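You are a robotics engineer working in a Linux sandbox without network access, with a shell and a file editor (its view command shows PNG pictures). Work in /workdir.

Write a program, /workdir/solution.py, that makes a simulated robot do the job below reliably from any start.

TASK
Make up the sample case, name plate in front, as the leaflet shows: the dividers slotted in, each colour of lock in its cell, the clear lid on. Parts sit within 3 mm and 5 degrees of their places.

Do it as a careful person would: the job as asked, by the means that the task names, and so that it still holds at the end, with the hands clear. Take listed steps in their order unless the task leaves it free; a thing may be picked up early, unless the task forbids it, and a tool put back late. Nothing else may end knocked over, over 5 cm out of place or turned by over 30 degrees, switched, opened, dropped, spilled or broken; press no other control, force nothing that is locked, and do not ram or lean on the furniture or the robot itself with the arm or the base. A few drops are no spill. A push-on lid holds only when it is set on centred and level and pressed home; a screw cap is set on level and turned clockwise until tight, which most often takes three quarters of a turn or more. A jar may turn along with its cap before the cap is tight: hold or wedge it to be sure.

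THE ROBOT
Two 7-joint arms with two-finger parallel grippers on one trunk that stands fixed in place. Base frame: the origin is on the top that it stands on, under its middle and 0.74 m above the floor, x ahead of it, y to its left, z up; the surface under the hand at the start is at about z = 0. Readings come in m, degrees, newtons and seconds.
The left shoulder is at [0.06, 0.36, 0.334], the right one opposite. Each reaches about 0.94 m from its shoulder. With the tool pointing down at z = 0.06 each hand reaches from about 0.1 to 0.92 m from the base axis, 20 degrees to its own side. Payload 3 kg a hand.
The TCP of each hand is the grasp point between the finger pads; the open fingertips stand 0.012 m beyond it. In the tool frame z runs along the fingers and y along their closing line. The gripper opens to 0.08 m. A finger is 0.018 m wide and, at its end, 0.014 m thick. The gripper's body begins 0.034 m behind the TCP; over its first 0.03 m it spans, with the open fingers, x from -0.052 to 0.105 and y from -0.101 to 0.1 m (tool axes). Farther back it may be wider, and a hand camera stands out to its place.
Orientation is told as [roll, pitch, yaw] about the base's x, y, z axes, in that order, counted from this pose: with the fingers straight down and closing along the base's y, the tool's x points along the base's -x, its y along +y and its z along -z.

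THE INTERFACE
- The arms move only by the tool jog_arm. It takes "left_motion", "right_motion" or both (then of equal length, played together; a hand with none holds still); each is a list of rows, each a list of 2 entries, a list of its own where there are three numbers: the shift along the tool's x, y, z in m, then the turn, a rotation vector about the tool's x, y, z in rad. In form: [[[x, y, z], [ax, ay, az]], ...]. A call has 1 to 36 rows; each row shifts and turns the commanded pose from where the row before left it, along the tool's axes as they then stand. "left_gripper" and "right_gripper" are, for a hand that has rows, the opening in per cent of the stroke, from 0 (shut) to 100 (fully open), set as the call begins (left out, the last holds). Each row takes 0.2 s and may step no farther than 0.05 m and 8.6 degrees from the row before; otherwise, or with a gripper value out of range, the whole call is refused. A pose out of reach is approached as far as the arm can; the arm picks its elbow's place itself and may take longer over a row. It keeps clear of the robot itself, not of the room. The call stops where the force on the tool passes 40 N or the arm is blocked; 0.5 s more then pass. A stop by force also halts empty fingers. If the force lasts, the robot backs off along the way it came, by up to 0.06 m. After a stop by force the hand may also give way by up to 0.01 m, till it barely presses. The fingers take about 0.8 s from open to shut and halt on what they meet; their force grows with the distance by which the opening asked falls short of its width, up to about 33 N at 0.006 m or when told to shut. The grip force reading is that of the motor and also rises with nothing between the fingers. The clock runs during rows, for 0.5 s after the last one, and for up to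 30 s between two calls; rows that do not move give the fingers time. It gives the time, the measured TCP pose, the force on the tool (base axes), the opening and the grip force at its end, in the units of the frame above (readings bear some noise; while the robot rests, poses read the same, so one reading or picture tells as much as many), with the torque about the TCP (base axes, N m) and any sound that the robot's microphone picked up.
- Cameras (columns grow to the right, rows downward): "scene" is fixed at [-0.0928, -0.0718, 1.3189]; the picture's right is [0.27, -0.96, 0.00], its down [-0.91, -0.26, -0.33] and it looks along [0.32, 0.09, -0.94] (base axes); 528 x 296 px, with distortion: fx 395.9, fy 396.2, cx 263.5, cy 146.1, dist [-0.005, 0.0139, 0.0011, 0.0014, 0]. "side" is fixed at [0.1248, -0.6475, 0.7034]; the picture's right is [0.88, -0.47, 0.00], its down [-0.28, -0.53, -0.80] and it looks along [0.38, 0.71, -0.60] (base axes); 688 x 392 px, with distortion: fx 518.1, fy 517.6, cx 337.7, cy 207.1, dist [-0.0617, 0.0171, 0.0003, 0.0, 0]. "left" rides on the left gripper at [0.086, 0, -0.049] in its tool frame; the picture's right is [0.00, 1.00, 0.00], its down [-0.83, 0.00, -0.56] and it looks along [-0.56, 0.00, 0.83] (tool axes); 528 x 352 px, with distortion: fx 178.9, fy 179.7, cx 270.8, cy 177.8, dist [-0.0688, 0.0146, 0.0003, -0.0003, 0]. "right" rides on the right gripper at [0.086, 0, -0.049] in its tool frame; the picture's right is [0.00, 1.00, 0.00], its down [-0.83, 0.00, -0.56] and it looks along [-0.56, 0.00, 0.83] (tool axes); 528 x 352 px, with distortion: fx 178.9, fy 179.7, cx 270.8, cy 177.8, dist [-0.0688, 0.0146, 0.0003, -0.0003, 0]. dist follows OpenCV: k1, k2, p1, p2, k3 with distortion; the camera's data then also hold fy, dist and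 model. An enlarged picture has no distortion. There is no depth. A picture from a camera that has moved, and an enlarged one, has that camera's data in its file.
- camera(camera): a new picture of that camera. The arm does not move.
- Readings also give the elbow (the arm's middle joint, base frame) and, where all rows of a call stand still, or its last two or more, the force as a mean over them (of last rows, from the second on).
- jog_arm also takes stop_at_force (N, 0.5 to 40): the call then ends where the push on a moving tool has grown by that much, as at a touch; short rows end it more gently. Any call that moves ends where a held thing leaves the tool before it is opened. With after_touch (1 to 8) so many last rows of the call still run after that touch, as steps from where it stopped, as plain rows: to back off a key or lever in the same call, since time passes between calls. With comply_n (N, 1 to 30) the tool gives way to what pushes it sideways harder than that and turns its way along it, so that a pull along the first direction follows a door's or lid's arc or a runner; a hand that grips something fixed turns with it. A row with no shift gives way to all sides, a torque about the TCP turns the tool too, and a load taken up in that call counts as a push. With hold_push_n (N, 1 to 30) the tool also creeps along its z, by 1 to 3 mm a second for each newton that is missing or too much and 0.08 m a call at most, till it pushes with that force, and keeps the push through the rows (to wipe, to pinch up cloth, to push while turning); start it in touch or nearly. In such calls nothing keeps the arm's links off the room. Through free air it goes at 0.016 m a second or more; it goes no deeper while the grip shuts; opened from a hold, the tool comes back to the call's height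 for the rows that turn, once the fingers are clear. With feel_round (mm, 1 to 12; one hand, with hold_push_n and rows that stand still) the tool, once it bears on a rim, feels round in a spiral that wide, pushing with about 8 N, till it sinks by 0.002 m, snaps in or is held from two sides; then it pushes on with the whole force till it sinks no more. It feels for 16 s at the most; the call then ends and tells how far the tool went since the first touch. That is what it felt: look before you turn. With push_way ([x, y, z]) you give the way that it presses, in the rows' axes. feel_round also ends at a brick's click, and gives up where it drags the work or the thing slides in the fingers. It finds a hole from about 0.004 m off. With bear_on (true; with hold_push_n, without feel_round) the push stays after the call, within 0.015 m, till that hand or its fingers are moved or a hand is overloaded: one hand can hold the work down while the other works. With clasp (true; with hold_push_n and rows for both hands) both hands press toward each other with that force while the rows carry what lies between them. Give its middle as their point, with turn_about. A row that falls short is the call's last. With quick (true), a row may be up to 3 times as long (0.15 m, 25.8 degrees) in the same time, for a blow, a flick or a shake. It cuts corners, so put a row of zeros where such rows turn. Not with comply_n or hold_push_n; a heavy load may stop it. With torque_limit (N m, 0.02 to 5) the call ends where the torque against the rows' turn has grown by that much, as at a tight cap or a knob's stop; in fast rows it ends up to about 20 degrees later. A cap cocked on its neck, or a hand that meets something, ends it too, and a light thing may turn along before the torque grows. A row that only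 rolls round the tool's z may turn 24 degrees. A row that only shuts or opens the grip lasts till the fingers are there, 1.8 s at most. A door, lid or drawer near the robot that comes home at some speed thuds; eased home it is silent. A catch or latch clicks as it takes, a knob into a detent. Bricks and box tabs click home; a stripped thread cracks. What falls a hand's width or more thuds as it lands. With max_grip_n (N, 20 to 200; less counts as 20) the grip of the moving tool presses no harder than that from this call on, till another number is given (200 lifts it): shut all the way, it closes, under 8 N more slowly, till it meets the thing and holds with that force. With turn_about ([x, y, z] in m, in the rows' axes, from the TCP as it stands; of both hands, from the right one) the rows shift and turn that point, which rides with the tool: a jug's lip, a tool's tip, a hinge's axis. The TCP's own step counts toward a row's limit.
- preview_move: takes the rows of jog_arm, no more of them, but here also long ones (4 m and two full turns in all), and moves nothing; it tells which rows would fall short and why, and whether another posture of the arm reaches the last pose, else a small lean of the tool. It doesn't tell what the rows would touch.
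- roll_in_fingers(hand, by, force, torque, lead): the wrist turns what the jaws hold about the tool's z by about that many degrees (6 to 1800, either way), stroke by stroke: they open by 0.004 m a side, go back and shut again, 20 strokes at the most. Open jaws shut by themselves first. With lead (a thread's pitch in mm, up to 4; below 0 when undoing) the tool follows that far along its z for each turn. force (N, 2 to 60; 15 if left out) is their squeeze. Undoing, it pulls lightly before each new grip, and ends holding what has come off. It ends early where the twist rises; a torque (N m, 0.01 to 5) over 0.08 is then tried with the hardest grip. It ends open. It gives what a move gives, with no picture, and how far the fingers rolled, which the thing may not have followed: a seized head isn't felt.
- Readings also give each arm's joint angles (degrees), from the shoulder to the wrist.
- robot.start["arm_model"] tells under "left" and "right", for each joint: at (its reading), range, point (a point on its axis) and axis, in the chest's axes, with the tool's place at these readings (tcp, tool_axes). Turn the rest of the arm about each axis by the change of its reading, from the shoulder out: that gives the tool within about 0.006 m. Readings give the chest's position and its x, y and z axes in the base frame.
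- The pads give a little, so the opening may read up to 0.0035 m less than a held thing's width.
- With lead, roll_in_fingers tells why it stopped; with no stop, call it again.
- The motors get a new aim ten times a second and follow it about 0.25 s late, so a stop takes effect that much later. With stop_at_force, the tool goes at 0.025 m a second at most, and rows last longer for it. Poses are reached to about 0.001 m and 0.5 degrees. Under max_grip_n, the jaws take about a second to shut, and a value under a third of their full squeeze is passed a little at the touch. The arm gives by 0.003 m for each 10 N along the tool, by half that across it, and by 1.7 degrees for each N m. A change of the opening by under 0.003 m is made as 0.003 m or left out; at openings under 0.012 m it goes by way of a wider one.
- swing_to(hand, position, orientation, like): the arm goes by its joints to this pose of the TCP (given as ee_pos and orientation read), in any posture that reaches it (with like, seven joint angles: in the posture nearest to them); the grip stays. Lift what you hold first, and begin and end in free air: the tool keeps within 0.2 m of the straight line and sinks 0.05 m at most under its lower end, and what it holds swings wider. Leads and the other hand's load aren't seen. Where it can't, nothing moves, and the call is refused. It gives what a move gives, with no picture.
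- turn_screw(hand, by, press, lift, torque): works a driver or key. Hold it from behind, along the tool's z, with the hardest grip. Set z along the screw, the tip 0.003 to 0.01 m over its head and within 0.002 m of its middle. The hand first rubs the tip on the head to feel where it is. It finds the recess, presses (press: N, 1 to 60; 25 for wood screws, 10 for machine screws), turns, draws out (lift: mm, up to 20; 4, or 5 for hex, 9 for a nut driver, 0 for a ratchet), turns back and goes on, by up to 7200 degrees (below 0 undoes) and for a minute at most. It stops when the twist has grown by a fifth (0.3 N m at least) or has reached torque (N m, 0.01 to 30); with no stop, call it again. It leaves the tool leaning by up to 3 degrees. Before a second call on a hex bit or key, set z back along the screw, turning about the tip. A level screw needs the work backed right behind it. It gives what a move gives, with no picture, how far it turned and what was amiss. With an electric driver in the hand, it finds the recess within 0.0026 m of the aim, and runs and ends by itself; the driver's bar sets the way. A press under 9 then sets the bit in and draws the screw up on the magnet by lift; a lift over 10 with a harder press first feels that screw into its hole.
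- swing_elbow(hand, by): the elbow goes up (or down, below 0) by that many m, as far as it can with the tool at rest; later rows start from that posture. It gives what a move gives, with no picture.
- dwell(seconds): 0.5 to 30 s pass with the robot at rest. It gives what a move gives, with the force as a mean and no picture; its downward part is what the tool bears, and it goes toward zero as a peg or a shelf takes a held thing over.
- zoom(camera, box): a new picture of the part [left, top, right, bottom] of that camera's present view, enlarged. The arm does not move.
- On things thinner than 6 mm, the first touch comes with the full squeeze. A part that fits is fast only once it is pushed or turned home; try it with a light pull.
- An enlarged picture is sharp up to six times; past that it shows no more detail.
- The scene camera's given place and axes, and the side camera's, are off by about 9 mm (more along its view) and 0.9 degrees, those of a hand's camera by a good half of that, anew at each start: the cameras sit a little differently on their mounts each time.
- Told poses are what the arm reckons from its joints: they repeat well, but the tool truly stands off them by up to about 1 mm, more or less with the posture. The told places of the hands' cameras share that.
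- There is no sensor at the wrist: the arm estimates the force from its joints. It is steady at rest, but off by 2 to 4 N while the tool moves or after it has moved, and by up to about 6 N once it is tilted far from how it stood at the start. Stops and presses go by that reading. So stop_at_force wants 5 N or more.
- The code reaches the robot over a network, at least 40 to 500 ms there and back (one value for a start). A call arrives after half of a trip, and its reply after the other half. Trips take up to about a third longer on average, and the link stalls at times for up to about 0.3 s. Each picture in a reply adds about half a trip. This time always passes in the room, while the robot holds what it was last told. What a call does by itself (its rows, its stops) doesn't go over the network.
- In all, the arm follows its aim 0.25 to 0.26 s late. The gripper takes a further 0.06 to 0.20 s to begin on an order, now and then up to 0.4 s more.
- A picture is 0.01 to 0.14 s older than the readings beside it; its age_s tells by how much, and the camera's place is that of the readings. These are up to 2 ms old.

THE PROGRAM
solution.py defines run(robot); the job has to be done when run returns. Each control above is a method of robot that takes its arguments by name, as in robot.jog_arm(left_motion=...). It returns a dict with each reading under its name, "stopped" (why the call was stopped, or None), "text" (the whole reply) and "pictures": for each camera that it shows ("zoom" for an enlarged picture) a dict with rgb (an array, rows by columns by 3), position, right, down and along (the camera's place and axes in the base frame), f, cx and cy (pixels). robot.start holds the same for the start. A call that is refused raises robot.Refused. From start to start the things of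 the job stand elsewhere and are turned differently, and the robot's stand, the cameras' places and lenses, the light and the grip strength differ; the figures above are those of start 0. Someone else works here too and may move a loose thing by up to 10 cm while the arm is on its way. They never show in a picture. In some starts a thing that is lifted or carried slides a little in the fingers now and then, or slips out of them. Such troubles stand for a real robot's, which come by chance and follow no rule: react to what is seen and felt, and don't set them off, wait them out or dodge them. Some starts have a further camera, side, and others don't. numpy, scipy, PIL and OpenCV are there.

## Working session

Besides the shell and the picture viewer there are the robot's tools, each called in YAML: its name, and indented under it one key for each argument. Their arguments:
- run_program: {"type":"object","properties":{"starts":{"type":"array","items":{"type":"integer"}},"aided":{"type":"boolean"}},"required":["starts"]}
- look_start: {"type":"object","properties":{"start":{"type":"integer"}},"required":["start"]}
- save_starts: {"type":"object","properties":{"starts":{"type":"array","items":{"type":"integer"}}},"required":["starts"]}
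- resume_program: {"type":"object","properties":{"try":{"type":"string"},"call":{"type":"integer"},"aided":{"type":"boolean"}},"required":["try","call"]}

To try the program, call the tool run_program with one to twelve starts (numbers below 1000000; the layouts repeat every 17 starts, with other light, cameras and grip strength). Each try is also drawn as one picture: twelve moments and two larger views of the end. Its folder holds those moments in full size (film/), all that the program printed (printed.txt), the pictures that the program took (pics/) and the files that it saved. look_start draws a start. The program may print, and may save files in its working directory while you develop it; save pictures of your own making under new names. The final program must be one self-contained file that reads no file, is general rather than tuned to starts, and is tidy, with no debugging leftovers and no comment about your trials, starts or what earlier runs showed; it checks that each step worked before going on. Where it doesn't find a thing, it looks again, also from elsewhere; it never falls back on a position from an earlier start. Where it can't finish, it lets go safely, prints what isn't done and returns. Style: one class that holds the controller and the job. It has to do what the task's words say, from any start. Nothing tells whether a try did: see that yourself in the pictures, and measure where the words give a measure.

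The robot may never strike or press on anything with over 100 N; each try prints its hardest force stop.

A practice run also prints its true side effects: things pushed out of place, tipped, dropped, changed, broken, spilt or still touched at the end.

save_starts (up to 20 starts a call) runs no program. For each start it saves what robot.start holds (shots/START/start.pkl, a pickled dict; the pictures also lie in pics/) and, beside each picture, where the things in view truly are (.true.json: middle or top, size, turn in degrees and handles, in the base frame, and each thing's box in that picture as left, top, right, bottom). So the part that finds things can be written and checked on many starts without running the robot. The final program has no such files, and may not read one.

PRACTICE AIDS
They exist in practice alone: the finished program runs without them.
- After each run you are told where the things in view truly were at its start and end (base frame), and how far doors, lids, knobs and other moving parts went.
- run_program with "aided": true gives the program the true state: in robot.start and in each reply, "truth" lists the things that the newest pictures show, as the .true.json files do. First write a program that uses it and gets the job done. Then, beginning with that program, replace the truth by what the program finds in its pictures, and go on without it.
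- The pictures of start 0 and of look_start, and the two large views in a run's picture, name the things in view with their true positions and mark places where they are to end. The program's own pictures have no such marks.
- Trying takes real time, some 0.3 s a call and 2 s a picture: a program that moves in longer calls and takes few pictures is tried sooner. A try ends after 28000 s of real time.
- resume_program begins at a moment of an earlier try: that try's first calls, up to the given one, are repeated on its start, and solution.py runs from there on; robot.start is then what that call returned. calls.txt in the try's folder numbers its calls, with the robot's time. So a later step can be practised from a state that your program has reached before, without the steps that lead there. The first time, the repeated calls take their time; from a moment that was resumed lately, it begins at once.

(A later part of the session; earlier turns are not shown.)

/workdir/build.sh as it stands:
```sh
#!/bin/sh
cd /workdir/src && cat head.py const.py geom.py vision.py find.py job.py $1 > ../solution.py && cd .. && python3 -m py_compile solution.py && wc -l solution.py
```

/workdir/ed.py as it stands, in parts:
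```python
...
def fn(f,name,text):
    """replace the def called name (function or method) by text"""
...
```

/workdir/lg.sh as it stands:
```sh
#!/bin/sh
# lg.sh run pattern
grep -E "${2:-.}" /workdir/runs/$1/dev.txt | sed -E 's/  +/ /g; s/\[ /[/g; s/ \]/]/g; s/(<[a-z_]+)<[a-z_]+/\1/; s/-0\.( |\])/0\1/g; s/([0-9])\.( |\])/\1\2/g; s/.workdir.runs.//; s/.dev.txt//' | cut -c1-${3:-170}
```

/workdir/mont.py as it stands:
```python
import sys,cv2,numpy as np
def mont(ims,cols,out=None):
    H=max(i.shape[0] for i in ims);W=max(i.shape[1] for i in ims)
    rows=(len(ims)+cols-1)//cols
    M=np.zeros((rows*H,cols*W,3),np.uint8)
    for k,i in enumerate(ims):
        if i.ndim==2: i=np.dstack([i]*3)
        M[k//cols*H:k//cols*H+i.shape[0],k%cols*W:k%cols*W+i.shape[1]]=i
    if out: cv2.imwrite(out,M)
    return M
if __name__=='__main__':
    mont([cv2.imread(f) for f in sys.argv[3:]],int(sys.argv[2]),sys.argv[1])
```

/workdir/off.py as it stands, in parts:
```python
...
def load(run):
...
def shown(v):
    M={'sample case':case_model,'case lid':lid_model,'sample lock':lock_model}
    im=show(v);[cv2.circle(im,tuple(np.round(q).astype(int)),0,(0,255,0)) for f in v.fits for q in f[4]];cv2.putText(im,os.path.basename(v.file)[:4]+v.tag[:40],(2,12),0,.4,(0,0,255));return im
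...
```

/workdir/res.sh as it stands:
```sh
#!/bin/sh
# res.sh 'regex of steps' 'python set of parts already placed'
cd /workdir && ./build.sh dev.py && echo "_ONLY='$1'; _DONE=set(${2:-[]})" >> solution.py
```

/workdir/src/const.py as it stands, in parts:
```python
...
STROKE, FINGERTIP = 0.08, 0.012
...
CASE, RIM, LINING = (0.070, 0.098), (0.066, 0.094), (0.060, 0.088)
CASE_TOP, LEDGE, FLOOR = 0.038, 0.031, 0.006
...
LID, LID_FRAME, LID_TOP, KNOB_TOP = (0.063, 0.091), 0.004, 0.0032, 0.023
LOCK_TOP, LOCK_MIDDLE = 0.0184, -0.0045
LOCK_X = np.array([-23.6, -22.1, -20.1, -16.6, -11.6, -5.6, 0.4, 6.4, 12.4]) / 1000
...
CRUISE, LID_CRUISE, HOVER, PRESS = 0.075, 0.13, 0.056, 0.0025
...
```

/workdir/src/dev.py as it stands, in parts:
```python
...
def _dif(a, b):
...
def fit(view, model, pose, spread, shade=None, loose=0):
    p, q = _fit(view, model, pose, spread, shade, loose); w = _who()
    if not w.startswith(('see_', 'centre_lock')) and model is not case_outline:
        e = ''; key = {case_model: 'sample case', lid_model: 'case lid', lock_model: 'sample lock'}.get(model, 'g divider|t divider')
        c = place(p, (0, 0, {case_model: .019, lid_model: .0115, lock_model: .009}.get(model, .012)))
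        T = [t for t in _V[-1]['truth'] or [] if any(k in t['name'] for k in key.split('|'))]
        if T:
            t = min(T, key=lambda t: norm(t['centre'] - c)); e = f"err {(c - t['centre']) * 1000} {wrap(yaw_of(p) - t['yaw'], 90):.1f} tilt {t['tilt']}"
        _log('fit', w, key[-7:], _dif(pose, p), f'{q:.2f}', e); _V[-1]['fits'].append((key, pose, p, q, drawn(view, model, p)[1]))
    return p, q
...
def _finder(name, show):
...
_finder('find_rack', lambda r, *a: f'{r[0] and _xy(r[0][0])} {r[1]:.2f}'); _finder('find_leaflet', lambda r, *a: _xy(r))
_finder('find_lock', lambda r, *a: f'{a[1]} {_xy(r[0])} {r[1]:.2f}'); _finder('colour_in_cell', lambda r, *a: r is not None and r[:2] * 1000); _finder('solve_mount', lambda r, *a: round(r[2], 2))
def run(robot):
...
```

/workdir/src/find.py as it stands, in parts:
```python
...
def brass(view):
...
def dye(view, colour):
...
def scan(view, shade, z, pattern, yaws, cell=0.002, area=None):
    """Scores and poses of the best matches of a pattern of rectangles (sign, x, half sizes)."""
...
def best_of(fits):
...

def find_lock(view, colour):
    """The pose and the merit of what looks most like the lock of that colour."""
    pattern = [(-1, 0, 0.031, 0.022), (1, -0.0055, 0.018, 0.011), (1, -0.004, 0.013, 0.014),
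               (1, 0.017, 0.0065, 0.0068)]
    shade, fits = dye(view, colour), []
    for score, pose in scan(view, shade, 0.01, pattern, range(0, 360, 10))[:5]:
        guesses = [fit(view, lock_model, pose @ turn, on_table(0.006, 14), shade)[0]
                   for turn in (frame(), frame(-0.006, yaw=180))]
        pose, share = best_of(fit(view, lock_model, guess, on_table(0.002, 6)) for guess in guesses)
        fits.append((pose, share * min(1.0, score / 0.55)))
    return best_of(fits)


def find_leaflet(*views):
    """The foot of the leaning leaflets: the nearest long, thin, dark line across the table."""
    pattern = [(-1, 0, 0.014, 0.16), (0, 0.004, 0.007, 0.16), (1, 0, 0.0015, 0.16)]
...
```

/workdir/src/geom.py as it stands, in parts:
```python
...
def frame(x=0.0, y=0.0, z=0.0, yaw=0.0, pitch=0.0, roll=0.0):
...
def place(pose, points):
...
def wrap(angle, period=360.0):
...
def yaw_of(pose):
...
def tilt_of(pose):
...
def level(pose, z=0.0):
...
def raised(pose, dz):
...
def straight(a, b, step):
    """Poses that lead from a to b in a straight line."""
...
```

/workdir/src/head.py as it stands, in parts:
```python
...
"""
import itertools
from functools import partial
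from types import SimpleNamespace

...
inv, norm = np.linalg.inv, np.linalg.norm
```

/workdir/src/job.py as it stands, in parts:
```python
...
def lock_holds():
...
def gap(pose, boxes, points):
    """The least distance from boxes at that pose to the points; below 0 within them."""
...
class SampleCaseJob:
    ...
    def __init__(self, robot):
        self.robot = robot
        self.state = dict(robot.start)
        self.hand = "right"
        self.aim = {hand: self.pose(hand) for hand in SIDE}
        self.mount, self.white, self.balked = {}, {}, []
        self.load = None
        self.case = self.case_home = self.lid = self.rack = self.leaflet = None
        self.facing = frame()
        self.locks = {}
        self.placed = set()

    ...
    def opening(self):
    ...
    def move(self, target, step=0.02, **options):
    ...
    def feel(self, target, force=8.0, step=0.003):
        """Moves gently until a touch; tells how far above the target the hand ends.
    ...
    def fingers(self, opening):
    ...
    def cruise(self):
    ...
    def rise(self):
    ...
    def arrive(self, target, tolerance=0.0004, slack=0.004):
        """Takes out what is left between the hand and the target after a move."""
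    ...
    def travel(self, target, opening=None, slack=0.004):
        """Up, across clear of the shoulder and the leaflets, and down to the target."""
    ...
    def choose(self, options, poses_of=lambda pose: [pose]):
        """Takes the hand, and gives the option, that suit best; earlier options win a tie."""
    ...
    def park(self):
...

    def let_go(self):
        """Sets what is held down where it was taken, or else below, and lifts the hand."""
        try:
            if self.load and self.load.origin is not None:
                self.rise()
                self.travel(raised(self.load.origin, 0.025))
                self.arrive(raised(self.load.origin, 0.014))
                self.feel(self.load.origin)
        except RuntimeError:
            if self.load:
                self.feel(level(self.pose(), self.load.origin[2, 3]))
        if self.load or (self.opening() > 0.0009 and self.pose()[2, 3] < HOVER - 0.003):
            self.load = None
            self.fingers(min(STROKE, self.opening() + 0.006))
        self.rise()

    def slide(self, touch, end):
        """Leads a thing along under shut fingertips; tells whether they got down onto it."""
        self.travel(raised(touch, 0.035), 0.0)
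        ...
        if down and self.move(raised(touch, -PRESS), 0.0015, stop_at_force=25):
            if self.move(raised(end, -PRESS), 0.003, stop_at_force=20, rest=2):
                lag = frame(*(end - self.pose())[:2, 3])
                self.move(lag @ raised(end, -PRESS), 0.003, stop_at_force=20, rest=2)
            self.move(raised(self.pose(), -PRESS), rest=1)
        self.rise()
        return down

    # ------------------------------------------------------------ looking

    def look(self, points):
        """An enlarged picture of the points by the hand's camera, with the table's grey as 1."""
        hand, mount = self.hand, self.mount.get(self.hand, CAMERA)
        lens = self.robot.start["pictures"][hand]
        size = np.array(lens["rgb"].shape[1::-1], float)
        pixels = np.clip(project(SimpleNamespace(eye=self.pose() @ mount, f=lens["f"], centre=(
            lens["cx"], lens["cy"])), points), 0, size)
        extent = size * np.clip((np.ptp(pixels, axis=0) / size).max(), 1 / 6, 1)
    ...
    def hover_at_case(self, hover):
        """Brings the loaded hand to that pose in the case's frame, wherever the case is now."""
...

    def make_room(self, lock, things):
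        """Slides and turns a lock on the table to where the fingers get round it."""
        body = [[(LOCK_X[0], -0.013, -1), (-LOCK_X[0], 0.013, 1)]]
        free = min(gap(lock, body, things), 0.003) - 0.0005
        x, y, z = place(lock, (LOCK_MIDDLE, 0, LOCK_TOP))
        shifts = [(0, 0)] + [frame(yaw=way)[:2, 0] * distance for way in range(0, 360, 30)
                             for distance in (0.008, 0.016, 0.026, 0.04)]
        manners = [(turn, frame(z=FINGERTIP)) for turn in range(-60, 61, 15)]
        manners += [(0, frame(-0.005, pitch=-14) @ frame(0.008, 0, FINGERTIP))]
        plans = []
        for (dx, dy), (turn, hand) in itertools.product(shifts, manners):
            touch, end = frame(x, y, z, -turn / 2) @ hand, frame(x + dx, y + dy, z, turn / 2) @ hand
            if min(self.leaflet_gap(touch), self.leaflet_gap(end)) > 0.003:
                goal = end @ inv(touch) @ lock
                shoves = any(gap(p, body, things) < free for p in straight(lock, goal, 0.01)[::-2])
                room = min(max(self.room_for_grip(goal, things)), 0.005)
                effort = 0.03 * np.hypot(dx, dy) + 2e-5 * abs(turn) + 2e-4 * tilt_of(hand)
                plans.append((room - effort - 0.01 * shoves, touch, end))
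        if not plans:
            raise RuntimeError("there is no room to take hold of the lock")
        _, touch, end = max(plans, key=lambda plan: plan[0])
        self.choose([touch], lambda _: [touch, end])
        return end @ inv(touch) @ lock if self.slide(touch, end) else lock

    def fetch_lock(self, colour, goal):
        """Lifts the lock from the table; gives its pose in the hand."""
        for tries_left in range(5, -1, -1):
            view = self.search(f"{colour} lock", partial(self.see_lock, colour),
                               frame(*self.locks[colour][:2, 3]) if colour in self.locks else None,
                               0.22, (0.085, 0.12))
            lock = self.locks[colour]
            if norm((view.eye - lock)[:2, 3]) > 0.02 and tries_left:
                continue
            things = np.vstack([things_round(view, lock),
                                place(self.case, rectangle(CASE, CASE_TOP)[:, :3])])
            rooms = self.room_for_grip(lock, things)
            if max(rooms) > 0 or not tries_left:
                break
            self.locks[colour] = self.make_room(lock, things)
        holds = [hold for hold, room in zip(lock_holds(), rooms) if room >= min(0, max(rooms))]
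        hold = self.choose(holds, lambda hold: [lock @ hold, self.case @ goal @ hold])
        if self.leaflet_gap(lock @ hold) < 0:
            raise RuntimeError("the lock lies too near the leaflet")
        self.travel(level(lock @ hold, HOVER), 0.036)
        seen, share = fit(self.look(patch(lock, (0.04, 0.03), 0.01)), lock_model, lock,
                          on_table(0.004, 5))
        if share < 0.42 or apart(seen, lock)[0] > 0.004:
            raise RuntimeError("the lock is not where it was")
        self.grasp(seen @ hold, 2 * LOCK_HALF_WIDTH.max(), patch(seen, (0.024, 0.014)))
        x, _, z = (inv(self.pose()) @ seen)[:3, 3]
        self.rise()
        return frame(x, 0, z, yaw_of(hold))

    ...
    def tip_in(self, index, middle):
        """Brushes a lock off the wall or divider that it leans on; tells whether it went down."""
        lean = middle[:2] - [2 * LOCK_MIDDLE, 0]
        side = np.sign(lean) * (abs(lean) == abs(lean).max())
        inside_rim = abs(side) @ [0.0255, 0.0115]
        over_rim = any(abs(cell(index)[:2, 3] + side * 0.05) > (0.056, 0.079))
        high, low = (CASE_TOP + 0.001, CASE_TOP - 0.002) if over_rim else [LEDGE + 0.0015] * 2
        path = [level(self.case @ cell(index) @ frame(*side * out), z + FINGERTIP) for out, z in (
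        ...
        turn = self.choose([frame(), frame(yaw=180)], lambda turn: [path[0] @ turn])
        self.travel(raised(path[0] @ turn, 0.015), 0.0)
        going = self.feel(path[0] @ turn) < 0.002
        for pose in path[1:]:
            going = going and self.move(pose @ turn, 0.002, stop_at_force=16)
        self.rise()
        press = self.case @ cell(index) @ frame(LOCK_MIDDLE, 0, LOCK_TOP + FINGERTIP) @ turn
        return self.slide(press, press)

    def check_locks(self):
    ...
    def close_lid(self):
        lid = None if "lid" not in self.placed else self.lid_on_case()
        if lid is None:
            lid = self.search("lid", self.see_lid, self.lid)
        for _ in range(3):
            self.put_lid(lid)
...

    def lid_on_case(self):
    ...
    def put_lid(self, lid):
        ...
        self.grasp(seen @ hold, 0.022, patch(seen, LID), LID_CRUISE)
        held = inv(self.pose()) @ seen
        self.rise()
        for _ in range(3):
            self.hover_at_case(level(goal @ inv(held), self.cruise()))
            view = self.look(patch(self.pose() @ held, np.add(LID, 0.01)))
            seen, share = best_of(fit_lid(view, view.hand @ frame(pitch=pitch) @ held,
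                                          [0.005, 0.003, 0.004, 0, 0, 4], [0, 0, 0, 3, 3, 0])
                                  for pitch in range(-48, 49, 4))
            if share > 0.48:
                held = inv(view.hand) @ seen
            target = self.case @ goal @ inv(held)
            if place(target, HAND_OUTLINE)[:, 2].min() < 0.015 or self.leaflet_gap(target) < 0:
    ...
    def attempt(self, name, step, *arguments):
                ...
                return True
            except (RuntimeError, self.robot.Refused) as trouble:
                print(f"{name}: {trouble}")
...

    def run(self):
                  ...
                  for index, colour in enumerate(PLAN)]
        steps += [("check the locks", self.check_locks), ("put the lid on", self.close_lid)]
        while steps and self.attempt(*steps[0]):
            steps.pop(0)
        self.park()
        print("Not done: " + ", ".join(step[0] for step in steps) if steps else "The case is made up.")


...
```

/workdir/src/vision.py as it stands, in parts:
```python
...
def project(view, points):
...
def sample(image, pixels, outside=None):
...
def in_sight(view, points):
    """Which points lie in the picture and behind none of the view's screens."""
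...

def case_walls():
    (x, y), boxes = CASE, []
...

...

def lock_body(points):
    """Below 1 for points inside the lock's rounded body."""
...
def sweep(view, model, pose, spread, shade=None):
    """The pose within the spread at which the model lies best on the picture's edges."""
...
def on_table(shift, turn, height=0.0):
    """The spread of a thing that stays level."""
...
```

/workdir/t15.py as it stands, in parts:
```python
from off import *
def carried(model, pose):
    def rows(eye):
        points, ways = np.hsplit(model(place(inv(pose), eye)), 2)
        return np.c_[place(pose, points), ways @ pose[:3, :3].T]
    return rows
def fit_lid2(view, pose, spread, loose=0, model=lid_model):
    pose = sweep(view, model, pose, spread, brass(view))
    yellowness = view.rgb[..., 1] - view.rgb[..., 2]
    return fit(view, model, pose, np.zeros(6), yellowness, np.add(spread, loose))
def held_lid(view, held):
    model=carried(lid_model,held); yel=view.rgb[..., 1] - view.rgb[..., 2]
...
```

```bash
cd /workdir && cat > e2.py <<'EOF'
from ed import *
rep('vision','''def case_walls():''','''def carried(model, pose):
    """The model of a thing that has this pose in another frame."""
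    def rows(eye):
        points, ways = np.hsplit(model(place(inv(pose), eye)), 2)
        return np.c_[place(pose, points), ways @ pose[:3, :3].T]

    return rows


def case_walls():''')
fn('find','fit_lid','''
def fit_lid(view, pose, spread, loose=0, model=lid_model):
    pose = sweep(view, model, pose, spread, brass(view))
    yellowness = view.rgb[..., 1] - view.rgb[..., 2]
    return fit(view, model, pose, np.zeros(6), yellowness, np.add(spread, loose))


def fit_held_lid(view, held):
    """The lid's pose in the hand: its knob may swivel and slide between the pads."""
    model = carried(lid_model, held)
    first = best_of(fit_lid(view, view.hand @ frame(pitch=pitch), [0.004, 0, 0.004, 0, 0, 4],
                            [0, 0.0005, 0, 3, 3, 0], model) for pitch in range(-48, 49, 4))
    second = fit_lid(view, first[0], [0.003, 0, 0.003, 5, 2, 3], [0, 0.0005, 0, 0, 0, 0], model)
    pose, share = best_of([first, second])
    return inv(view.hand) @ pose @ held, share
''')
rep('job','''            seen, share = best_of(fit_lid(view, view.hand @ frame(pitch=pitch) @ held,
                                          [0.005, 0.003, 0.004, 0, 0, 4], [0, 0, 0, 3, 3, 0])
                                  for pitch in range(-48, 49, 4))
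            if share > 0.48:
                held = inv(view.hand) @ seen
''','''            seen, share = fit_held_lid(view, held)
            if share > 0.55:
                held = seen
''',
'''        held = inv(self.pose()) @ seen
        self.rise()
        for _ in range(3):
            self.hover_at_case(level(goal @ inv(held), self.cruise()))''','''        held = inv(hold)
        self.rise()
        for _ in range(3):
            self.hover_at_case(level(goal @ inv(held), self.cruise()))''')
EOF
python3 e2.py; cat > t16.py <<'EOF'
from off import *
import sys
ON_SIDE=frame(0,0.009,0.014,roll=90); side_model=carried(lock_model,ON_SIDE)
def both(view,colour):
    pattern = [(-1, 0, 0.031, 0.022), (1, -0.0055, 0.018, 0.011), (1, -0.004, 0.013, 0.014),(1, 0.017, 0.0065, 0.0068)]
    shade=dye(view,colour);R=[]
    M=scan(view, shade, 0.01, pattern, range(0, 360, 10))[:5]
    for model in (lock_model,side_model):
        fits=[]
        for score,pose in M:
            guesses=[fit(view,model,pose@turn,on_table(0.006,14),shade)[0] for turn in (frame(),frame(-0.006,yaw=180))]
            pose,share=best_of(fit(view,model,g,on_table(0.002,6)) for g in guesses)
            fits.append((pose,share*min(1,score/.55)))
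        R.append(best_of(fits))
    return R
def bare(v):
    case = [[(-CASE[0] - 0.002, -CASE[1] - 0.002, 0), (*np.add(CASE, 0.002), CASE_TOP)]]
    v.screens=v.screens+[(v.case,case)]; v.area=(v.eye[:2,3],.085 if v.eye[2,3]<.25 else .2); return v
def rep(v,c):
    T=[t for t in v.truth if t['name']==c+' sample lock']
    if not T: return 'notruth'
    t=T[0]
    return ' | '.join('%.2f %4.1f %4.0f'%(s,norm(p[:2,3]-t['centre'][:2])*1000,wrap(yaw_of(p)-t['yaw']-90)) if p is not None else '-' for p,s in both(bare(v),c))
V=load('028_start44')
for i in (85,86,87,88,90,93,103,106,109,187,190,203,206,209): print(i,round(V[i].eye[2,3],2),rep(V[i],'black'))
import re
for s in (44,68,72,75,77):
    V=load(f'028_start{s}');o=[]
    for i,c in re.findall(r'\[(\d+) t\d+\] find_lock (\w+)',open(f'runs/028_start{s}/dev.txt').read()):
        i=int(i)
        if 10<i<84+100*(s!=44): print(s,i,c,rep(V[i],c))
EOF
python3 t16.py
```

```text
85 0.22 0.53  0.9  106 | 0.41  6.9  -75
86 0.3 0.66  1.6  -88 | 0.78  0.5  -89
87 0.21 0.31  5.0   98 | 0.80  1.2  -90
88 0.29 0.55  4.6  -96 | 0.96  0.8  -89
90 0.21 0.35  4.1   82 | 0.86  1.2  -90
93 0.22 0.39  5.2  -99 | 0.86  1.1  -90
103 0.22 0.40  4.0   98 | 0.76  1.0  -90
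106 0.22 0.32  1.1  -83 | 0.69  1.1  -90
109 0.22 0.33  4.3   98 | 0.79  1.8  -89
187 0.22 0.37  4.7   82 | 0.80  1.7  -90
190 0.22 0.39  4.4   82 | 0.84  1.7  -90
203 0.22 0.35  4.4  -98 | 0.78  1.7  -89
206 0.22 0.35  4.8   97 | 0.86  1.5  -89
209 0.22 0.31  4.6   82 | 0.88  1.5  -89
44 30 red 0.74  0.3    1 | 0.43  1.1   -0
44 36 orange 0.70  0.9   -0 | 0.43  2.0   -1
44 44 yellow 0.89  0.9   -0 | 0.34  2.6    4
44 45 yellow 0.90  0.4    1 | 0.35  3.2  178
44 51 green 0.75  1.3   -0 | 0.48  2.1   -1
44 63 blue 0.75  1.4    0 | 0.37  2.6    5
44 69 purple 0.67  0.8    1 | 0.44  3.9  174
44 75 white 0.94  0.9    0 | 0.38  3.5    5
44 83 black 0.73  0.4    1 | 0.36  3.2    5
68 32 red 0.72  0.7    0 | 0.57  1.5   -1
68 38 orange 0.68  1.1    0 | 0.38  0.8   -0
68 44 yellow 0.76  0.4   -0 | 0.33  2.9    4
68 45 yellow 0.84  0.7   -0 | 0.40  3.3  177
68 51 green 0.77  1.4    1 | 0.44  2.2    6
68 57 blue 0.74  1.1    0 | 0.40  5.0  173
68 65 purple 0.73  0.3   -0 | 0.55  0.9   -1
68 71 white 0.95  1.1   -0 | 0.44  5.3  172
68 79 black 0.75  0.4   -1 | 0.43  3.1    4
72 38 red 0.73  0.2    0 | 0.37  3.5    7
72 46 orange 0.76  0.9    0 | 0.50  1.8   -0
72 52 yellow 0.78  0.7   -0 | 0.38  3.2    4
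72 54 yellow 0.74  0.8   -0 | 0.41  3.9    0
72 55 yellow 0.78  1.0    0 | 0.36  3.5    5
72 63 green 0.79  0.8   -0 | 0.43  2.0   -1
72 71 blue 0.77  1.1   -1 | 0.55  2.0   -2
72 79 purple 0.67  1.0   -0 | 0.47  1.4   -1
72 89 white 0.80  1.4    0 | 0.41  2.4    5
72 95 black 0.71  0.4    1 | 0.33  3.6    6
75 32 red 0.63  0.5    1 | 0.31  3.4    8
75 38 orange 0.64  0.9   -0 | 0.46  1.8   -1
75 48 yellow 0.76  0.7    0 | 0.33  2.5    5
75 54 green 0.69  0.6    0 | 0.37  4.5    8
75 64 blue 0.72  0.5   -0 | 0.41  1.0    7
75 70 purple 0.71  0.6    0 | 0.49  1.5   -0
75 78 white 0.84  0.6   -0 | 0.36  3.3    4
75 84 black 0.68  0.7    1 | 0.35  2.6    7
77 32 red 0.74  0.9    0 | 0.36  4.0    6
77 33 red 0.63  0.6    0 | 0.29  7.6 -174
77 34 red 0.63  0.4   -0 | 0.36  3.5    6
77 40 orange 0.80  1.2    1 | 0.42  1.9   -0
77 41 orange 0.76  0.8    1 | 0.42  1.6   -0
77 47 yellow 0.89  0.5    0 | 0.35  3.1    5
77 55 green 0.72  0.9    1 | 0.45  4.1  174
77 61 blue 0.90  0.5    1 | 0.47  3.5    7
77 67 purple 0.78  0.7    0 | 0.45  2.0   -1
77 73 white 0.95  0.6   -0 | 0.39  4.7  172
77 81 black 0.76  0.5   -0 | 0.47  4.7    9
```

```bash
cd /workdir && cat > e3.py <<'EOF'
from ed import *
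fn('find','find_lock','''
def find_lock(view, colour):
    """The pose and the merit of what looks most like that lock, lying flat or on its side."""
    pattern = [(-1, 0, 0.031, 0.022), (1, -0.0055, 0.018, 0.011), (1, -0.004, 0.013, 0.014),
               (1, 0.017, 0.0065, 0.0068)]
    shade, fits = dye(view, colour), []
    matches = scan(view, shade, 0.01, pattern, range(0, 360, 10))[:5]
    for (score, pose), (stance, weight) in itertools.product(matches, ((frame(), 1), (ON_SIDE, 0.85))):
        model = carried(lock_model, stance)
        guesses = [fit(view, model, pose @ turn, on_table(0.006, 14), shade)[0]
                   for turn in (frame(), frame(-0.006, yaw=180))]
        pose, share = best_of(fit(view, model, guess, on_table(0.002, 6)) for guess in guesses)
        fits.append((pose @ stance, weight * share * min(1.0, score / 0.55)))
    return best_of(fits)
''')
rep('vision','''def lock_body(points):''','''ON_SIDE = frame(0, LOCK_TOP / 2, LOCK_SIDE_TOP / 2, roll=90)


def lock_body(points):''')
rep('const','LOCK_TOP, LOCK_MIDDLE = 0.0184, -0.0045','LOCK_TOP, LOCK_SIDE_TOP, LOCK_MIDDLE = 0.0184, 0.028, -0.0045\nLOCK_FOOTPRINT = [[(-0.0236, -0.013, -1), (0.0236, 0.013, 1)]]')
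rep('job','''    def make_room(self, lock, things):
        """Slides and turns a lock on the table to where the fingers get round it."""
        body = [[(LOCK_X[0], -0.013, -1), (-LOCK_X[0], 0.013, 1)]]
        free = min(gap(lock, body, things), 0.003) - 0.0005
        x, y, z = place(lock, (LOCK_MIDDLE, 0, LOCK_TOP))''','''    def make_room(self, lock, top, things):
        """Slides and turns a lock on the table to where the fingers get round it."""
        free = min(gap(lock, LOCK_FOOTPRINT, things), 0.003) - 0.0005
        x, y, z = place(lock, (LOCK_MIDDLE, 0, top))''',
'''                shoves = any(gap(p, body, things) < free for p in straight(lock, goal, 0.01)[::-2])''',
'''                shoves = any(gap(pose, LOCK_FOOTPRINT, things) < free
                             for pose in straight(lock, goal, 0.01)[::-2])''',
'''    def fetch_lock(self, colour, goal):
        """Lifts the lock from the table; gives its pose in the hand."""
        for tries_left in range(5, -1, -1):''','''    def topple(self, lock, things):
        """Pushes over a lock that stands on its side, toward where there is more room."""
        sides = sorted((1, -1), key=lambda s: -gap(lock @ frame(0, s * 0.023), LOCK_FOOTPRINT, things))
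        pushes = [[lock @ frame(LOCK_MIDDLE, side * y, 0.022 + FINGERTIP, yaw) for y in (-0.028, 0.004)]
                  for side in sides for yaw in (90, -90, 0, 180)]
        pushes = [push for push in pushes if min(map(self.leaflet_gap, push)) > 0.002]
        if not pushes:
            raise RuntimeError("the lock stands too near the leaflet")
        start, end = self.choose(pushes, lambda push: push)
        self.travel(level(start, HOVER), 0.0)
        if self.feel(start) < 0.002:
            self.move(end, 0.004, stop_at_force=14)
        self.rise()

    def free_lock(self, colour):
        """Gets the lock to lie flat with room round it; gives its pose and the holds that fit."""
        for tries_left in range(5, -1, -1):''',
'''            lock = self.locks[colour]
            if norm(''','''            standing = tilt_of(self.locks[colour]) > 45
            lock = self.locks[colour] @ inv(ON_SIDE if standing else frame())
            if norm(''',
'''            if max(rooms) > 0 or not tries_left:
                break
            self.locks[colour] = self.make_room(lock, things)
        holds = [hold for hold, room in zip(lock_holds(), rooms) if room >= min(0, max(rooms))]
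''','''            if max(rooms) <= 0 and tries_left:
                top = LOCK_SIDE_TOP if standing else LOCK_TOP
                self.locks[colour] = self.make_room(lock, top, things)
            elif standing:
                self.topple(lock, things)
            else:
                return lock, [hold for hold, room in zip(lock_holds(), rooms)
                              if room >= min(0, max(rooms))]
        raise RuntimeError("the lock stands on its side")

    def fetch_lock(self, colour, goal):
        """Lifts the lock from the table; gives its pose in the hand."""
        lock, holds = self.free_lock(colour)
''')
EOF
python3 e3.py; sed -i "s/    if not w.startswith(('see_', 'centre_lock')) and model is not case_outline:/    if not w.startswith(('see_', 'centre_lock')) and model is not case_outline and model.__name__ != 'rows':/" src/dev.py; cat >> src/dev.py <<'EOF'
_finder('fit_held_lid', lambda r, *a: f'{_dif(frame(), r[0] @ inv(a[1]))} {r[1]:.2f}')
EOF
sed -i "s/f'{a\[1\]} {_xy(r\[0\])} {r\[1\]:.2f}'/f'{a[1]} {_xy(r[0])} {r[1]:.2f}' + ' SIDE' * int(r[0] is not None and tilt_of(r[0]) > 45)/" src/dev.py; grep -c SIDE src/dev.py; ./res.sh 'black|check|lid' '[0,1,2,3,"red","orange","yellow","green","blue","purple","white"]'
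```

```text
3
1553 solution.py
```

resume_program:
  try: "028_start44"
  call: 386
  aided: true

```text
start 44: the program ran to its end; ended at 1210 s after 175 calls; force stops 0; side effects: none; picture: runs/029_start44/film.png
truly, at the start (base frame, m): sample case middle [0.236, -0.065, 0.019], turned -103.0 degrees; long divider middle [0.375, 0.194, 0.017], turned -107.0 degrees; short divider middle [0.283, 0.223, 0.017], turned -107.0 degrees; short divider middle [0.314, 0.213, 0.017], turned -107.0 degrees; short divider middle [0.345, 0.204, 0.017], turned -107.0 degrees; red sample lock middle [0.442, -0.021, 0.009], turned -81.0 degrees; orange sample lock middle [0.386, -0.07, 0.009], turned -92.0 degrees; yellow sample lock middle [0.488, -0.177, 0.009], turned -85.0 degrees; green sample lock middle [0.301, 0.102, 0.009], turned -103.0 degrees; blue sample lock middle [0.381, -0.191, 0.009], turned -101.0 degrees; purple sample lock middle [0.451, -0.119, 0.009], turned -96.0 degrees; white sample lock middle [0.371, 0.012, 0.009], turned -82.0 degrees; black sample lock middle [0.446, 0.089, 0.009], turned -85.0 degrees; clear case lid middle [0.122, 0.178, 0.012], turned -114.0 degrees; sample leaflet middle [0.591, 0.069, 0.133], turned -89.0 degrees; lock leaflet middle [0.589, -0.42, 0.133], turned -90.0 degrees
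truly, at the end (base frame, m): sample case middle [0.236, -0.065, 0.019], turned -103.0 degrees; long divider middle [0.237, -0.065, 0.018], turned -103.0 degrees; short divider middle [0.247, -0.022, 0.018], turned 167.0 degrees; short divider middle [0.237, -0.065, 0.018], turned 167.0 degrees; short divider middle [0.227, -0.109, 0.018], turned -13.0 degrees; red sample lock middle [0.281, -0.007, 0.015], turned -103.0 degrees; orange sample lock middle [0.271, -0.051, 0.015], turned -102.0 degrees; yellow sample lock middle [0.261, -0.094, 0.015], turned -103.0 degrees; green sample lock middle [0.252, -0.138, 0.015], turned -102.0 degrees; blue sample lock middle [0.221, 0.007, 0.015], turned -103.0 degrees; purple sample lock middle [0.212, -0.036, 0.015], turned -103.0 degrees; white sample lock middle [0.202, -0.081, 0.015], turned -102.0 degrees; black sample lock middle [0.191, -0.125, 0.015], turned 78.0 degrees; clear case lid middle [0.236, -0.065, 0.042], turned -103.0 degrees; large plunger middle [0.44, -0.511, 0.023], turned -90.0 degrees; large spring middle [0.38, -0.467, 0.021], turned -90.0 degrees
put the lid on: the right hand does not get there
put the lid on: the lid's knob was out of reach
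The case is made up.
13 worst mm 1.5 deg 179 tilt 180
```

```bash
cd /workdir && ./lg.sh 029_start44 'black|fit fetch_lock|fit lay_lock|topple|cell.*bla' | head -20; python3 - <<'EOF'
from off import *
A=load('028_start44');V=load('029_start44')
I=[i for i,v in enumerate(V) if v.tag.startswith(('fetch_lock','lay_lock'))]; J=[i for i,v in enumerate(V) if v.tag.startswith('centre_lock')]
print(I,J)
B=load('028_start61');K=[i for i,v in enumerate(B) if v.tag.startswith('centre_lock')];L=[i for i,v in enumerate(B) if v.tag.startswith(('fetch_lock','lay_lock'))]
g=lambda v:np.uint8(np.clip(v.rgb[:,:,::-1]/1.2,0,1)**.6*255)
mont([g(V[I[0]]),g(V[I[1]]),g(V[J[-1]]),g(B[L[-2]]),g(B[L[-1]]),g(B[K[-1]])],3,'v/a.png')
EOF
```

```text
[9 t877] find_lock black [372 21.5 -8.9] 0.70
[9 t877] find_lock black [373.6 31.7 -9.2] 0.66 SIDE
[10 t911] find_lock black [375 33 -9.7] 0.68 SIDE
[10 t920] feel topple<free_lock -0.2 [0.5 0 -0.2 0 0 0] [0.0, -2.1, 1.6]
[11 t929] find_lock black [379.9 54.9 -10.2] 0.68 SIDE
[11 t939] feel topple<free_lock -1.0 [0.4 -0.4 -1 0.2 0.1 0.1] [-0.8, -1.1, 3.0]
[12 t948] find_lock black [384.6 73.8 -10.8] 0.69 SIDE
[12 t957] feel topple<free_lock -1.4 [0.7 0 -1.4 0.1 0.2 0] [-1.5, -1.3, 3.4]
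[13 t966] find_lock black [388.3 87.1 -17.6] 0.63
[14 t983] fit fetch_lock<lay_lock le lock [0 -0.3 0 0 0 0.7] 0.78 err [1.2 -0.2 0] 0.2 tilt 180
[16 t994] fit lay_lock<attempt le lock [-0.4 -0.2 0.2 0 1.4 0] 0.93 err [0.8 -1 0.4] -0.6 tilt 180
[18 t1008] cell [-0.4 -0.6 0.5] 0.68 bla err [1 -0.6 0] 179.9 tilt 180
[20 t1050] cell [-0.4 -0.5 0.5] 0.69 bla err [1.2 0 0] 179.9 tilt 180
[20 t1050] STEP lay in the black lock True
[36 t1079] cell [-0.4 -0.5 0.5] 0.72 bla err [1.2 -0.1 0] 179.9 tilt 180
[14, 16] [18, 20, 22, 24, 26, 28, 30, 32, 34, 36]
```

View /workdir/v/a.png

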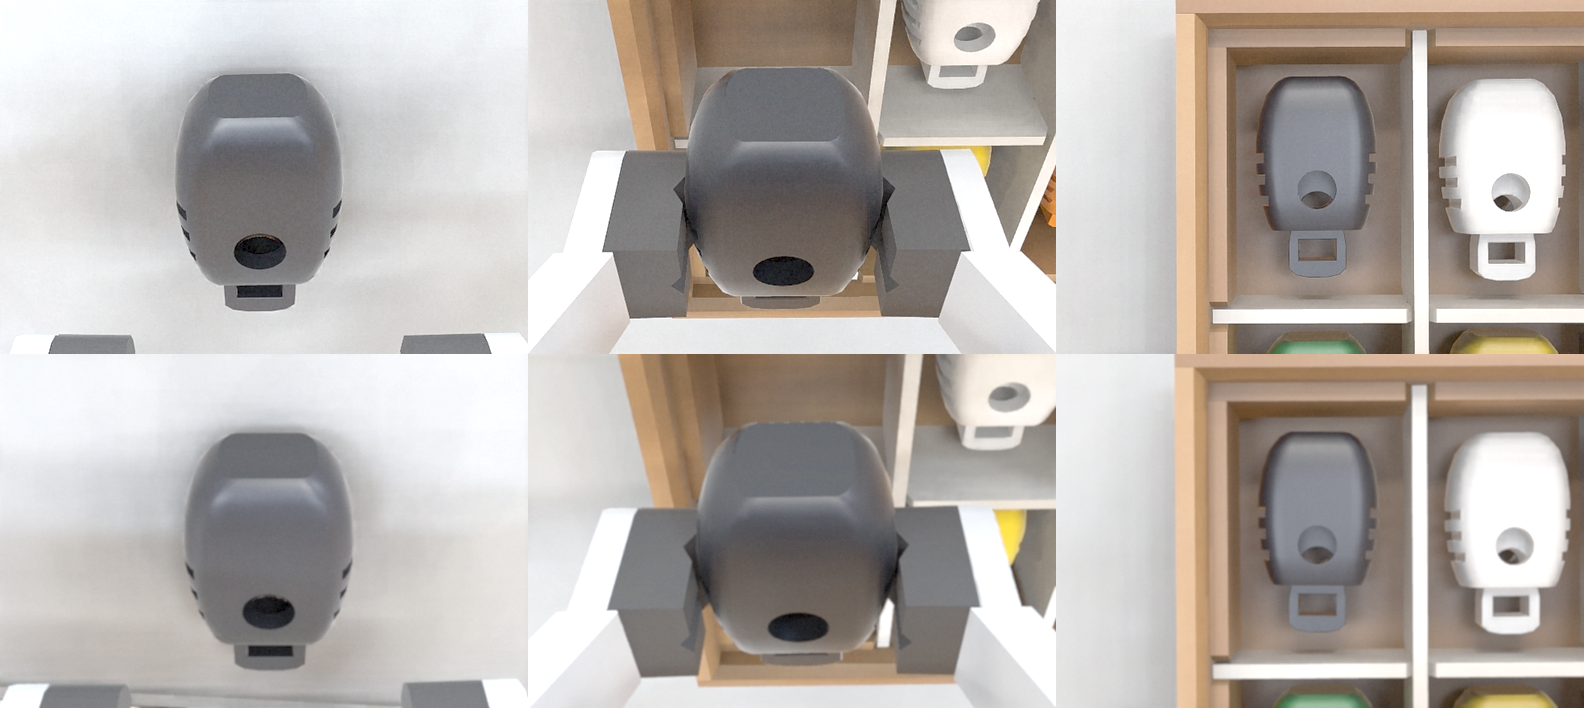

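```bash
cd /workdir && cat > e4.py <<'EOF'
from ed import *
fn('job','topple','''
    def topple(self, lock, things):
        """Tips over a lock that stands on its side, toward where there is more room."""
        def room(side):
            return gap(lock @ frame(0, side * 0.023), LOCK_FOOTPRINT, things)

        arc = ((-0.014, 0.013), (0.001, LOCK_SIDE_TOP), (0.018, LOCK_SIDE_TOP))
        paths = [[lock @ frame(LOCK_MIDDLE, side * (y - lead), z + FINGERTIP, yaw) for y, z in arc]
                 for side in sorted((1, -1), key=room, reverse=True)
                 for yaw, lead in ((90, 0.009), (-90, 0.009), (0, 0.014), (180, 0.014))]
        paths = [path for path in paths if min(map(self.leaflet_gap, path)) > 0.002]
        if not paths:
            raise RuntimeError("the lock stands too near the leaflet")
        self.brush(self.choose(paths, lambda path: path))
''')
rep('job','''    # ------------------------------------------------------------ looking
''','''    def brush(self, path):
        """Leads shut fingertips gently down to the path and along it."""
        self.travel(level(path[0], max(HOVER, path[0][2, 3] + 0.015)), 0.0)
        going = self.feel(path[0]) < 0.002
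        for pose in path[1:]:
            going = going and self.move(pose, 0.002, stop_at_force=16)
        self.rise()

    # ------------------------------------------------------------ looking
''','''        self.travel(raised(path[0] @ turn, 0.015), 0.0)
        going = self.feel(path[0] @ turn) < 0.002
        for pose in path[1:]:
            going = going and self.move(pose @ turn, 0.002, stop_at_force=16)
        self.rise()
''','''        self.brush([pose @ turn for pose in path])
''')
EOF
python3 e4.py; ./res.sh 'black' '[0,1,2,3,"red","orange","yellow","green","blue","purple","white"]'
```

```text
1557 solution.py
```

resume_program:
  try: "028_start44"
  call: 386
  aided: true

```text
start 44: the program ran to its end; ended at 985 s after 65 calls; force stops 0; side effects: none; picture: runs/030_start44/film.png
truly, at the start (base frame, m): sample case middle [0.236, -0.065, 0.019], turned -103.0 degrees; long divider middle [0.375, 0.194, 0.017], turned -107.0 degrees; short divider middle [0.283, 0.223, 0.017], turned -107.0 degrees; short divider middle [0.314, 0.213, 0.017], turned -107.0 degrees; short divider middle [0.345, 0.204, 0.017], turned -107.0 degrees; red sample lock middle [0.442, -0.021, 0.009], turned -81.0 degrees; orange sample lock middle [0.386, -0.07, 0.009], turned -92.0 degrees; yellow sample lock middle [0.488, -0.177, 0.009], turned -85.0 degrees; green sample lock middle [0.301, 0.102, 0.009], turned -103.0 degrees; blue sample lock middle [0.381, -0.191, 0.009], turned -101.0 degrees; purple sample lock middle [0.451, -0.119, 0.009], turned -96.0 degrees; white sample lock middle [0.371, 0.012, 0.009], turned -82.0 degrees; black sample lock middle [0.446, 0.089, 0.009], turned -85.0 degrees; clear case lid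 middle [0.122, 0.178, 0.012], turned -114.0 degrees; sample leaflet middle [0.591, 0.069, 0.133], turned -89.0 degrees; lock leaflet middle [0.589, -0.42, 0.133], turned -90.0 degrees
truly, at the end (base frame, m): sample case middle [0.236, -0.065, 0.019], turned -103.0 degrees; long divider middle [0.237, -0.065, 0.018], turned -103.0 degrees; short divider middle [0.247, -0.021, 0.018], turned 167.0 degrees; short divider middle [0.237, -0.065, 0.018], turned 167.0 degrees; short divider middle [0.227, -0.109, 0.018], turned -13.0 degrees; red sample lock middle [0.281, -0.007, 0.015], turned -103.0 degrees; orange sample lock middle [0.271, -0.051, 0.015], turned -102.0 degrees; yellow sample lock middle [0.261, -0.094, 0.015], turned -103.0 degrees; green sample lock middle [0.252, -0.138, 0.015], turned -102.0 degrees; blue sample lock middle [0.221, 0.007, 0.015], turned -103.0 degrees; purple sample lock middle [0.212, -0.036, 0.015], turned -103.0 degrees; white sample lock middle [0.202, -0.081, 0.015], turned -102.0 degrees; black sample lock middle [0.191, -0.124, 0.015], turned 78.0 degrees; clear case lid middle [0.122, 0.178, 0.012], turned -114.0 degrees; large plunger middle [0.44, -0.511, 0.023], turned -90.0 degrees; large spring middle [0.38, -0.467, 0.021], turned -90.0 degrees
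The case is made up.
13 worst mm 270.4 deg 179 tilt 180
```

```bash
cd /workdir && ./lg.sh 030_start44 'black|fit fetch_lock|fit lay_lock|topple|cell.*bla' | head -20
```

```text
[9 t877] find_lock black [375.1 32.7 -11.4] 0.69 SIDE
[9 t877] find_lock black [374.2 33 -8.3] 0.64 SIDE
[10 t911] find_lock black [375 32.8 -9.3] 0.59 SIDE
[11 t916] find_lock black [374.9 32.5 -9] 0.82 SIDE
[11 t926] feel brush<topple -0.3 [0.1 0.1 -0.3 -0.2 -0.1 -0.1] [-2.2, -1.2, 1.4]
[12 t938] find_lock black [377 41.6 -15.8] 0.63
[13 t955] fit fetch_lock<lay_lock le lock [0 0 0 0 0 0.1] 0.82 err [1 -0.4 0] 0.3 tilt 180
[15 t966] fit lay_lock<attempt le lock [-0.6 0 0.4 0 1.1 0] 0.89 err [0.7 -0.6 0.4] -0.0 tilt 180
[17 t976] cell [-0.8 0.3 0.8] 0.77 bla err [1 0.4 0] -179.9 tilt 180
[17 t976] STEP lay in the black lock True
```

```bash
cd /workdir && python3 - <<'EOF'
from off import *
ims=[]
for run in sorted(glob.glob('runs/028_start*'))+sorted(glob.glob('runs/025_start*'))[1:7]:
    V=load(run);best=None
    for v in V:
        T=[t for t in v.truth or [] if t['name']=='sample leaflet']
        if not T: continue
        t=T[0];P=frame(*t['centre'],t['yaw']+90,pitch=np.degrees(np.arctan(.53)))
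        y,z=np.meshgrid(np.linspace(.26,-.26,520),np.linspace(.02,-.15,170))
        pts=place(P,np.dstack([0*y,y,z]));s=in_sight(v,pts[::8,::8].reshape(-1,3)).mean();px=project(v,pts)
        q=(s>.85)*np.ptp(px[:,260],axis=0).max()+s
        if best is None or q>best[0]: best=(q,np.uint8(np.clip(sample(v.rgb,px,0)[:,:,::-1]*170,0,255)))
    im=best[1].copy();cv2.putText(im,run[-2:],(2,12),0,.5,(0,0,255));ims.append(im)
cv2.imwrite('v/a.png',np.vstack([np.hstack(ims[i:i+3]) for i in range(0,18,3)]))
EOF
```

```text
(no output)
```

View /workdir/v/a.png

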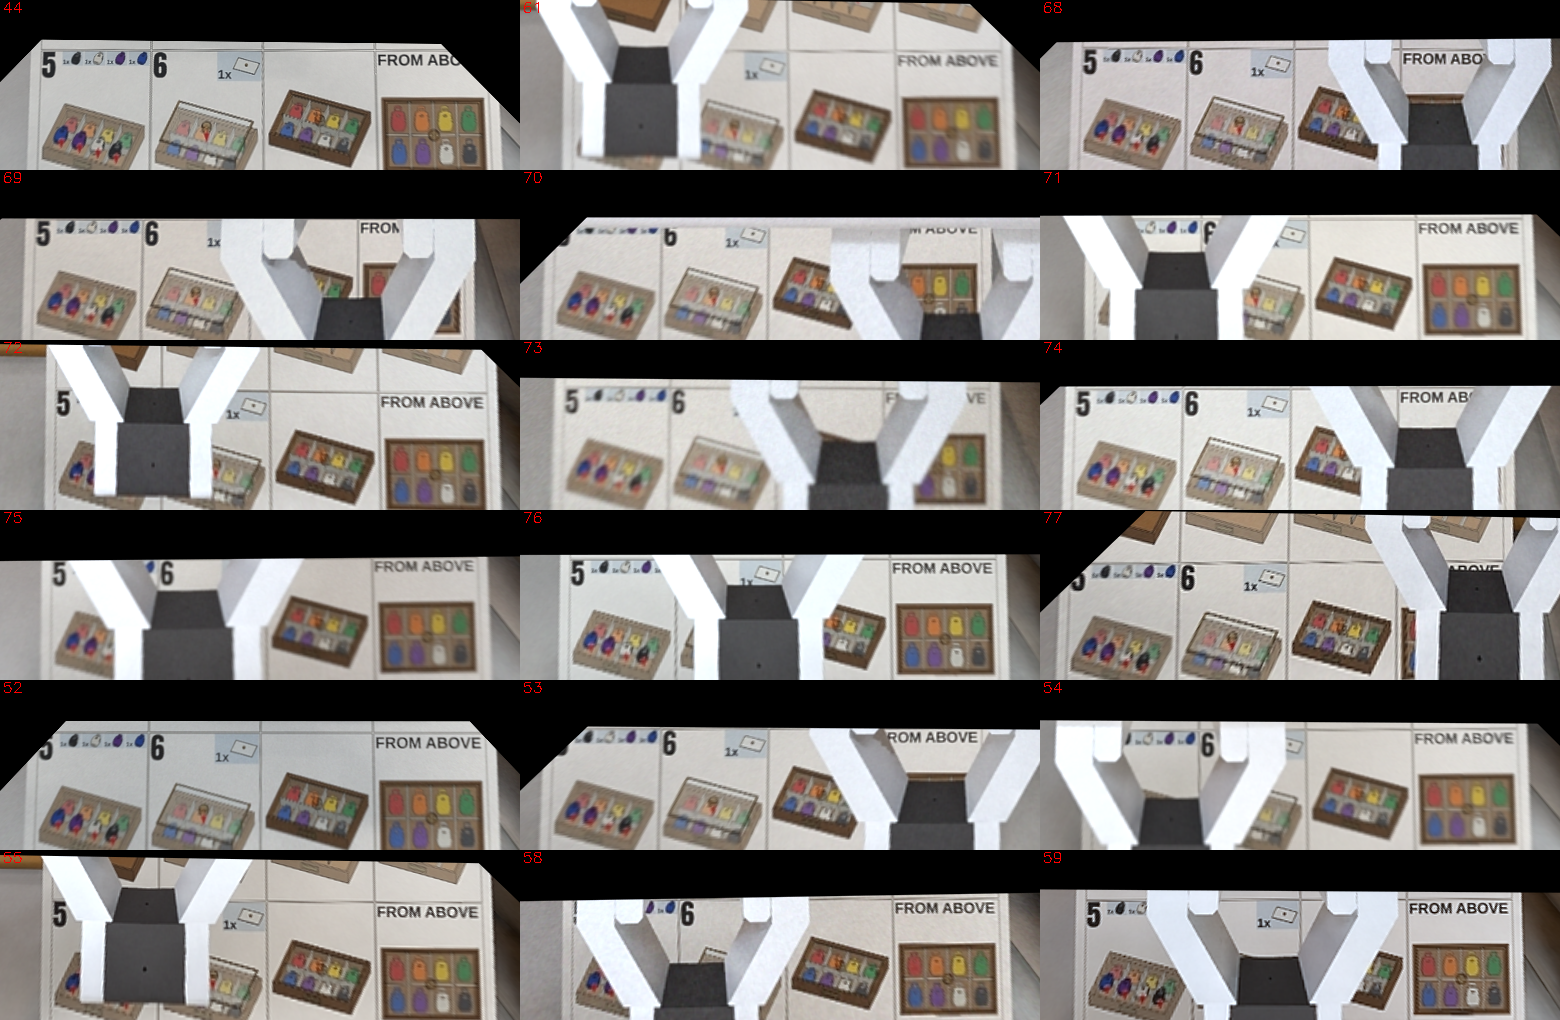

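```bash
cd /workdir && cat > e5.py <<'EOF'
from ed import *
rep('head','import itertools\n','import itertools\nfrom contextlib import suppress\n')
fn('job','let_go','''
    def let_go(self):
        """Sets what is held down where it was taken, or else below, and lifts the hand."""
        origin = self.load.origin if self.load else None
        with suppress(*self.troubles):
            if origin is not None:
                self.rise()
                self.travel(raised(origin, 0.025))
                self.arrive(raised(origin, 0.014))
        with suppress(*self.troubles):
            if self.load and origin is not None:
                self.feel(raised(self.aim[self.hand], (origin - self.aim[self.hand])[2, 3]))
        with suppress(*self.troubles):
            if self.load or (self.opening() > 0.0009 and self.pose()[2, 3] < HOVER - 0.003):
                self.load = None
                self.fingers(min(STROKE, self.opening() + 0.006))
            self.rise()
''')
rep('job','''        self.state = dict(robot.start)
''','''        self.troubles = RuntimeError, ValueError, cv2.error, robot.Refused
        self.state = dict(robot.start)
''',
'''            except (RuntimeError, self.robot.Refused) as trouble:''','''            except self.troubles as trouble:''',
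'''        lid = None if "lid" not in self.placed else self.lid_on_case()
        if lid is None:
''','''        lid = self.lid_on_case() if "lid" in self.placed else None
        if lid is None:
            self.check_locks()
''',
'''        steps += [("check the locks", self.check_locks), ("put the lid on", self.close_lid)]
        while steps and self.attempt(*steps[0]):
            steps.pop(0)
        self.park()
        print("Not done: " + ", ".join(step[0] for step in steps) if steps else "The case is made up.")''',
'''        steps += [("put the lid on", self.close_lid)]
        while steps and self.attempt(*steps[0]):
            steps.pop(0)
        with suppress(*self.troubles):
            self.park()
        left_over = ", ".join(step[0] for step in steps)
        print(f"Not done: {left_over}." if left_over else "The case is made up.")''')
EOF
python3 e5.py; ./build.sh dev.py
```

```text
1563 solution.py
```

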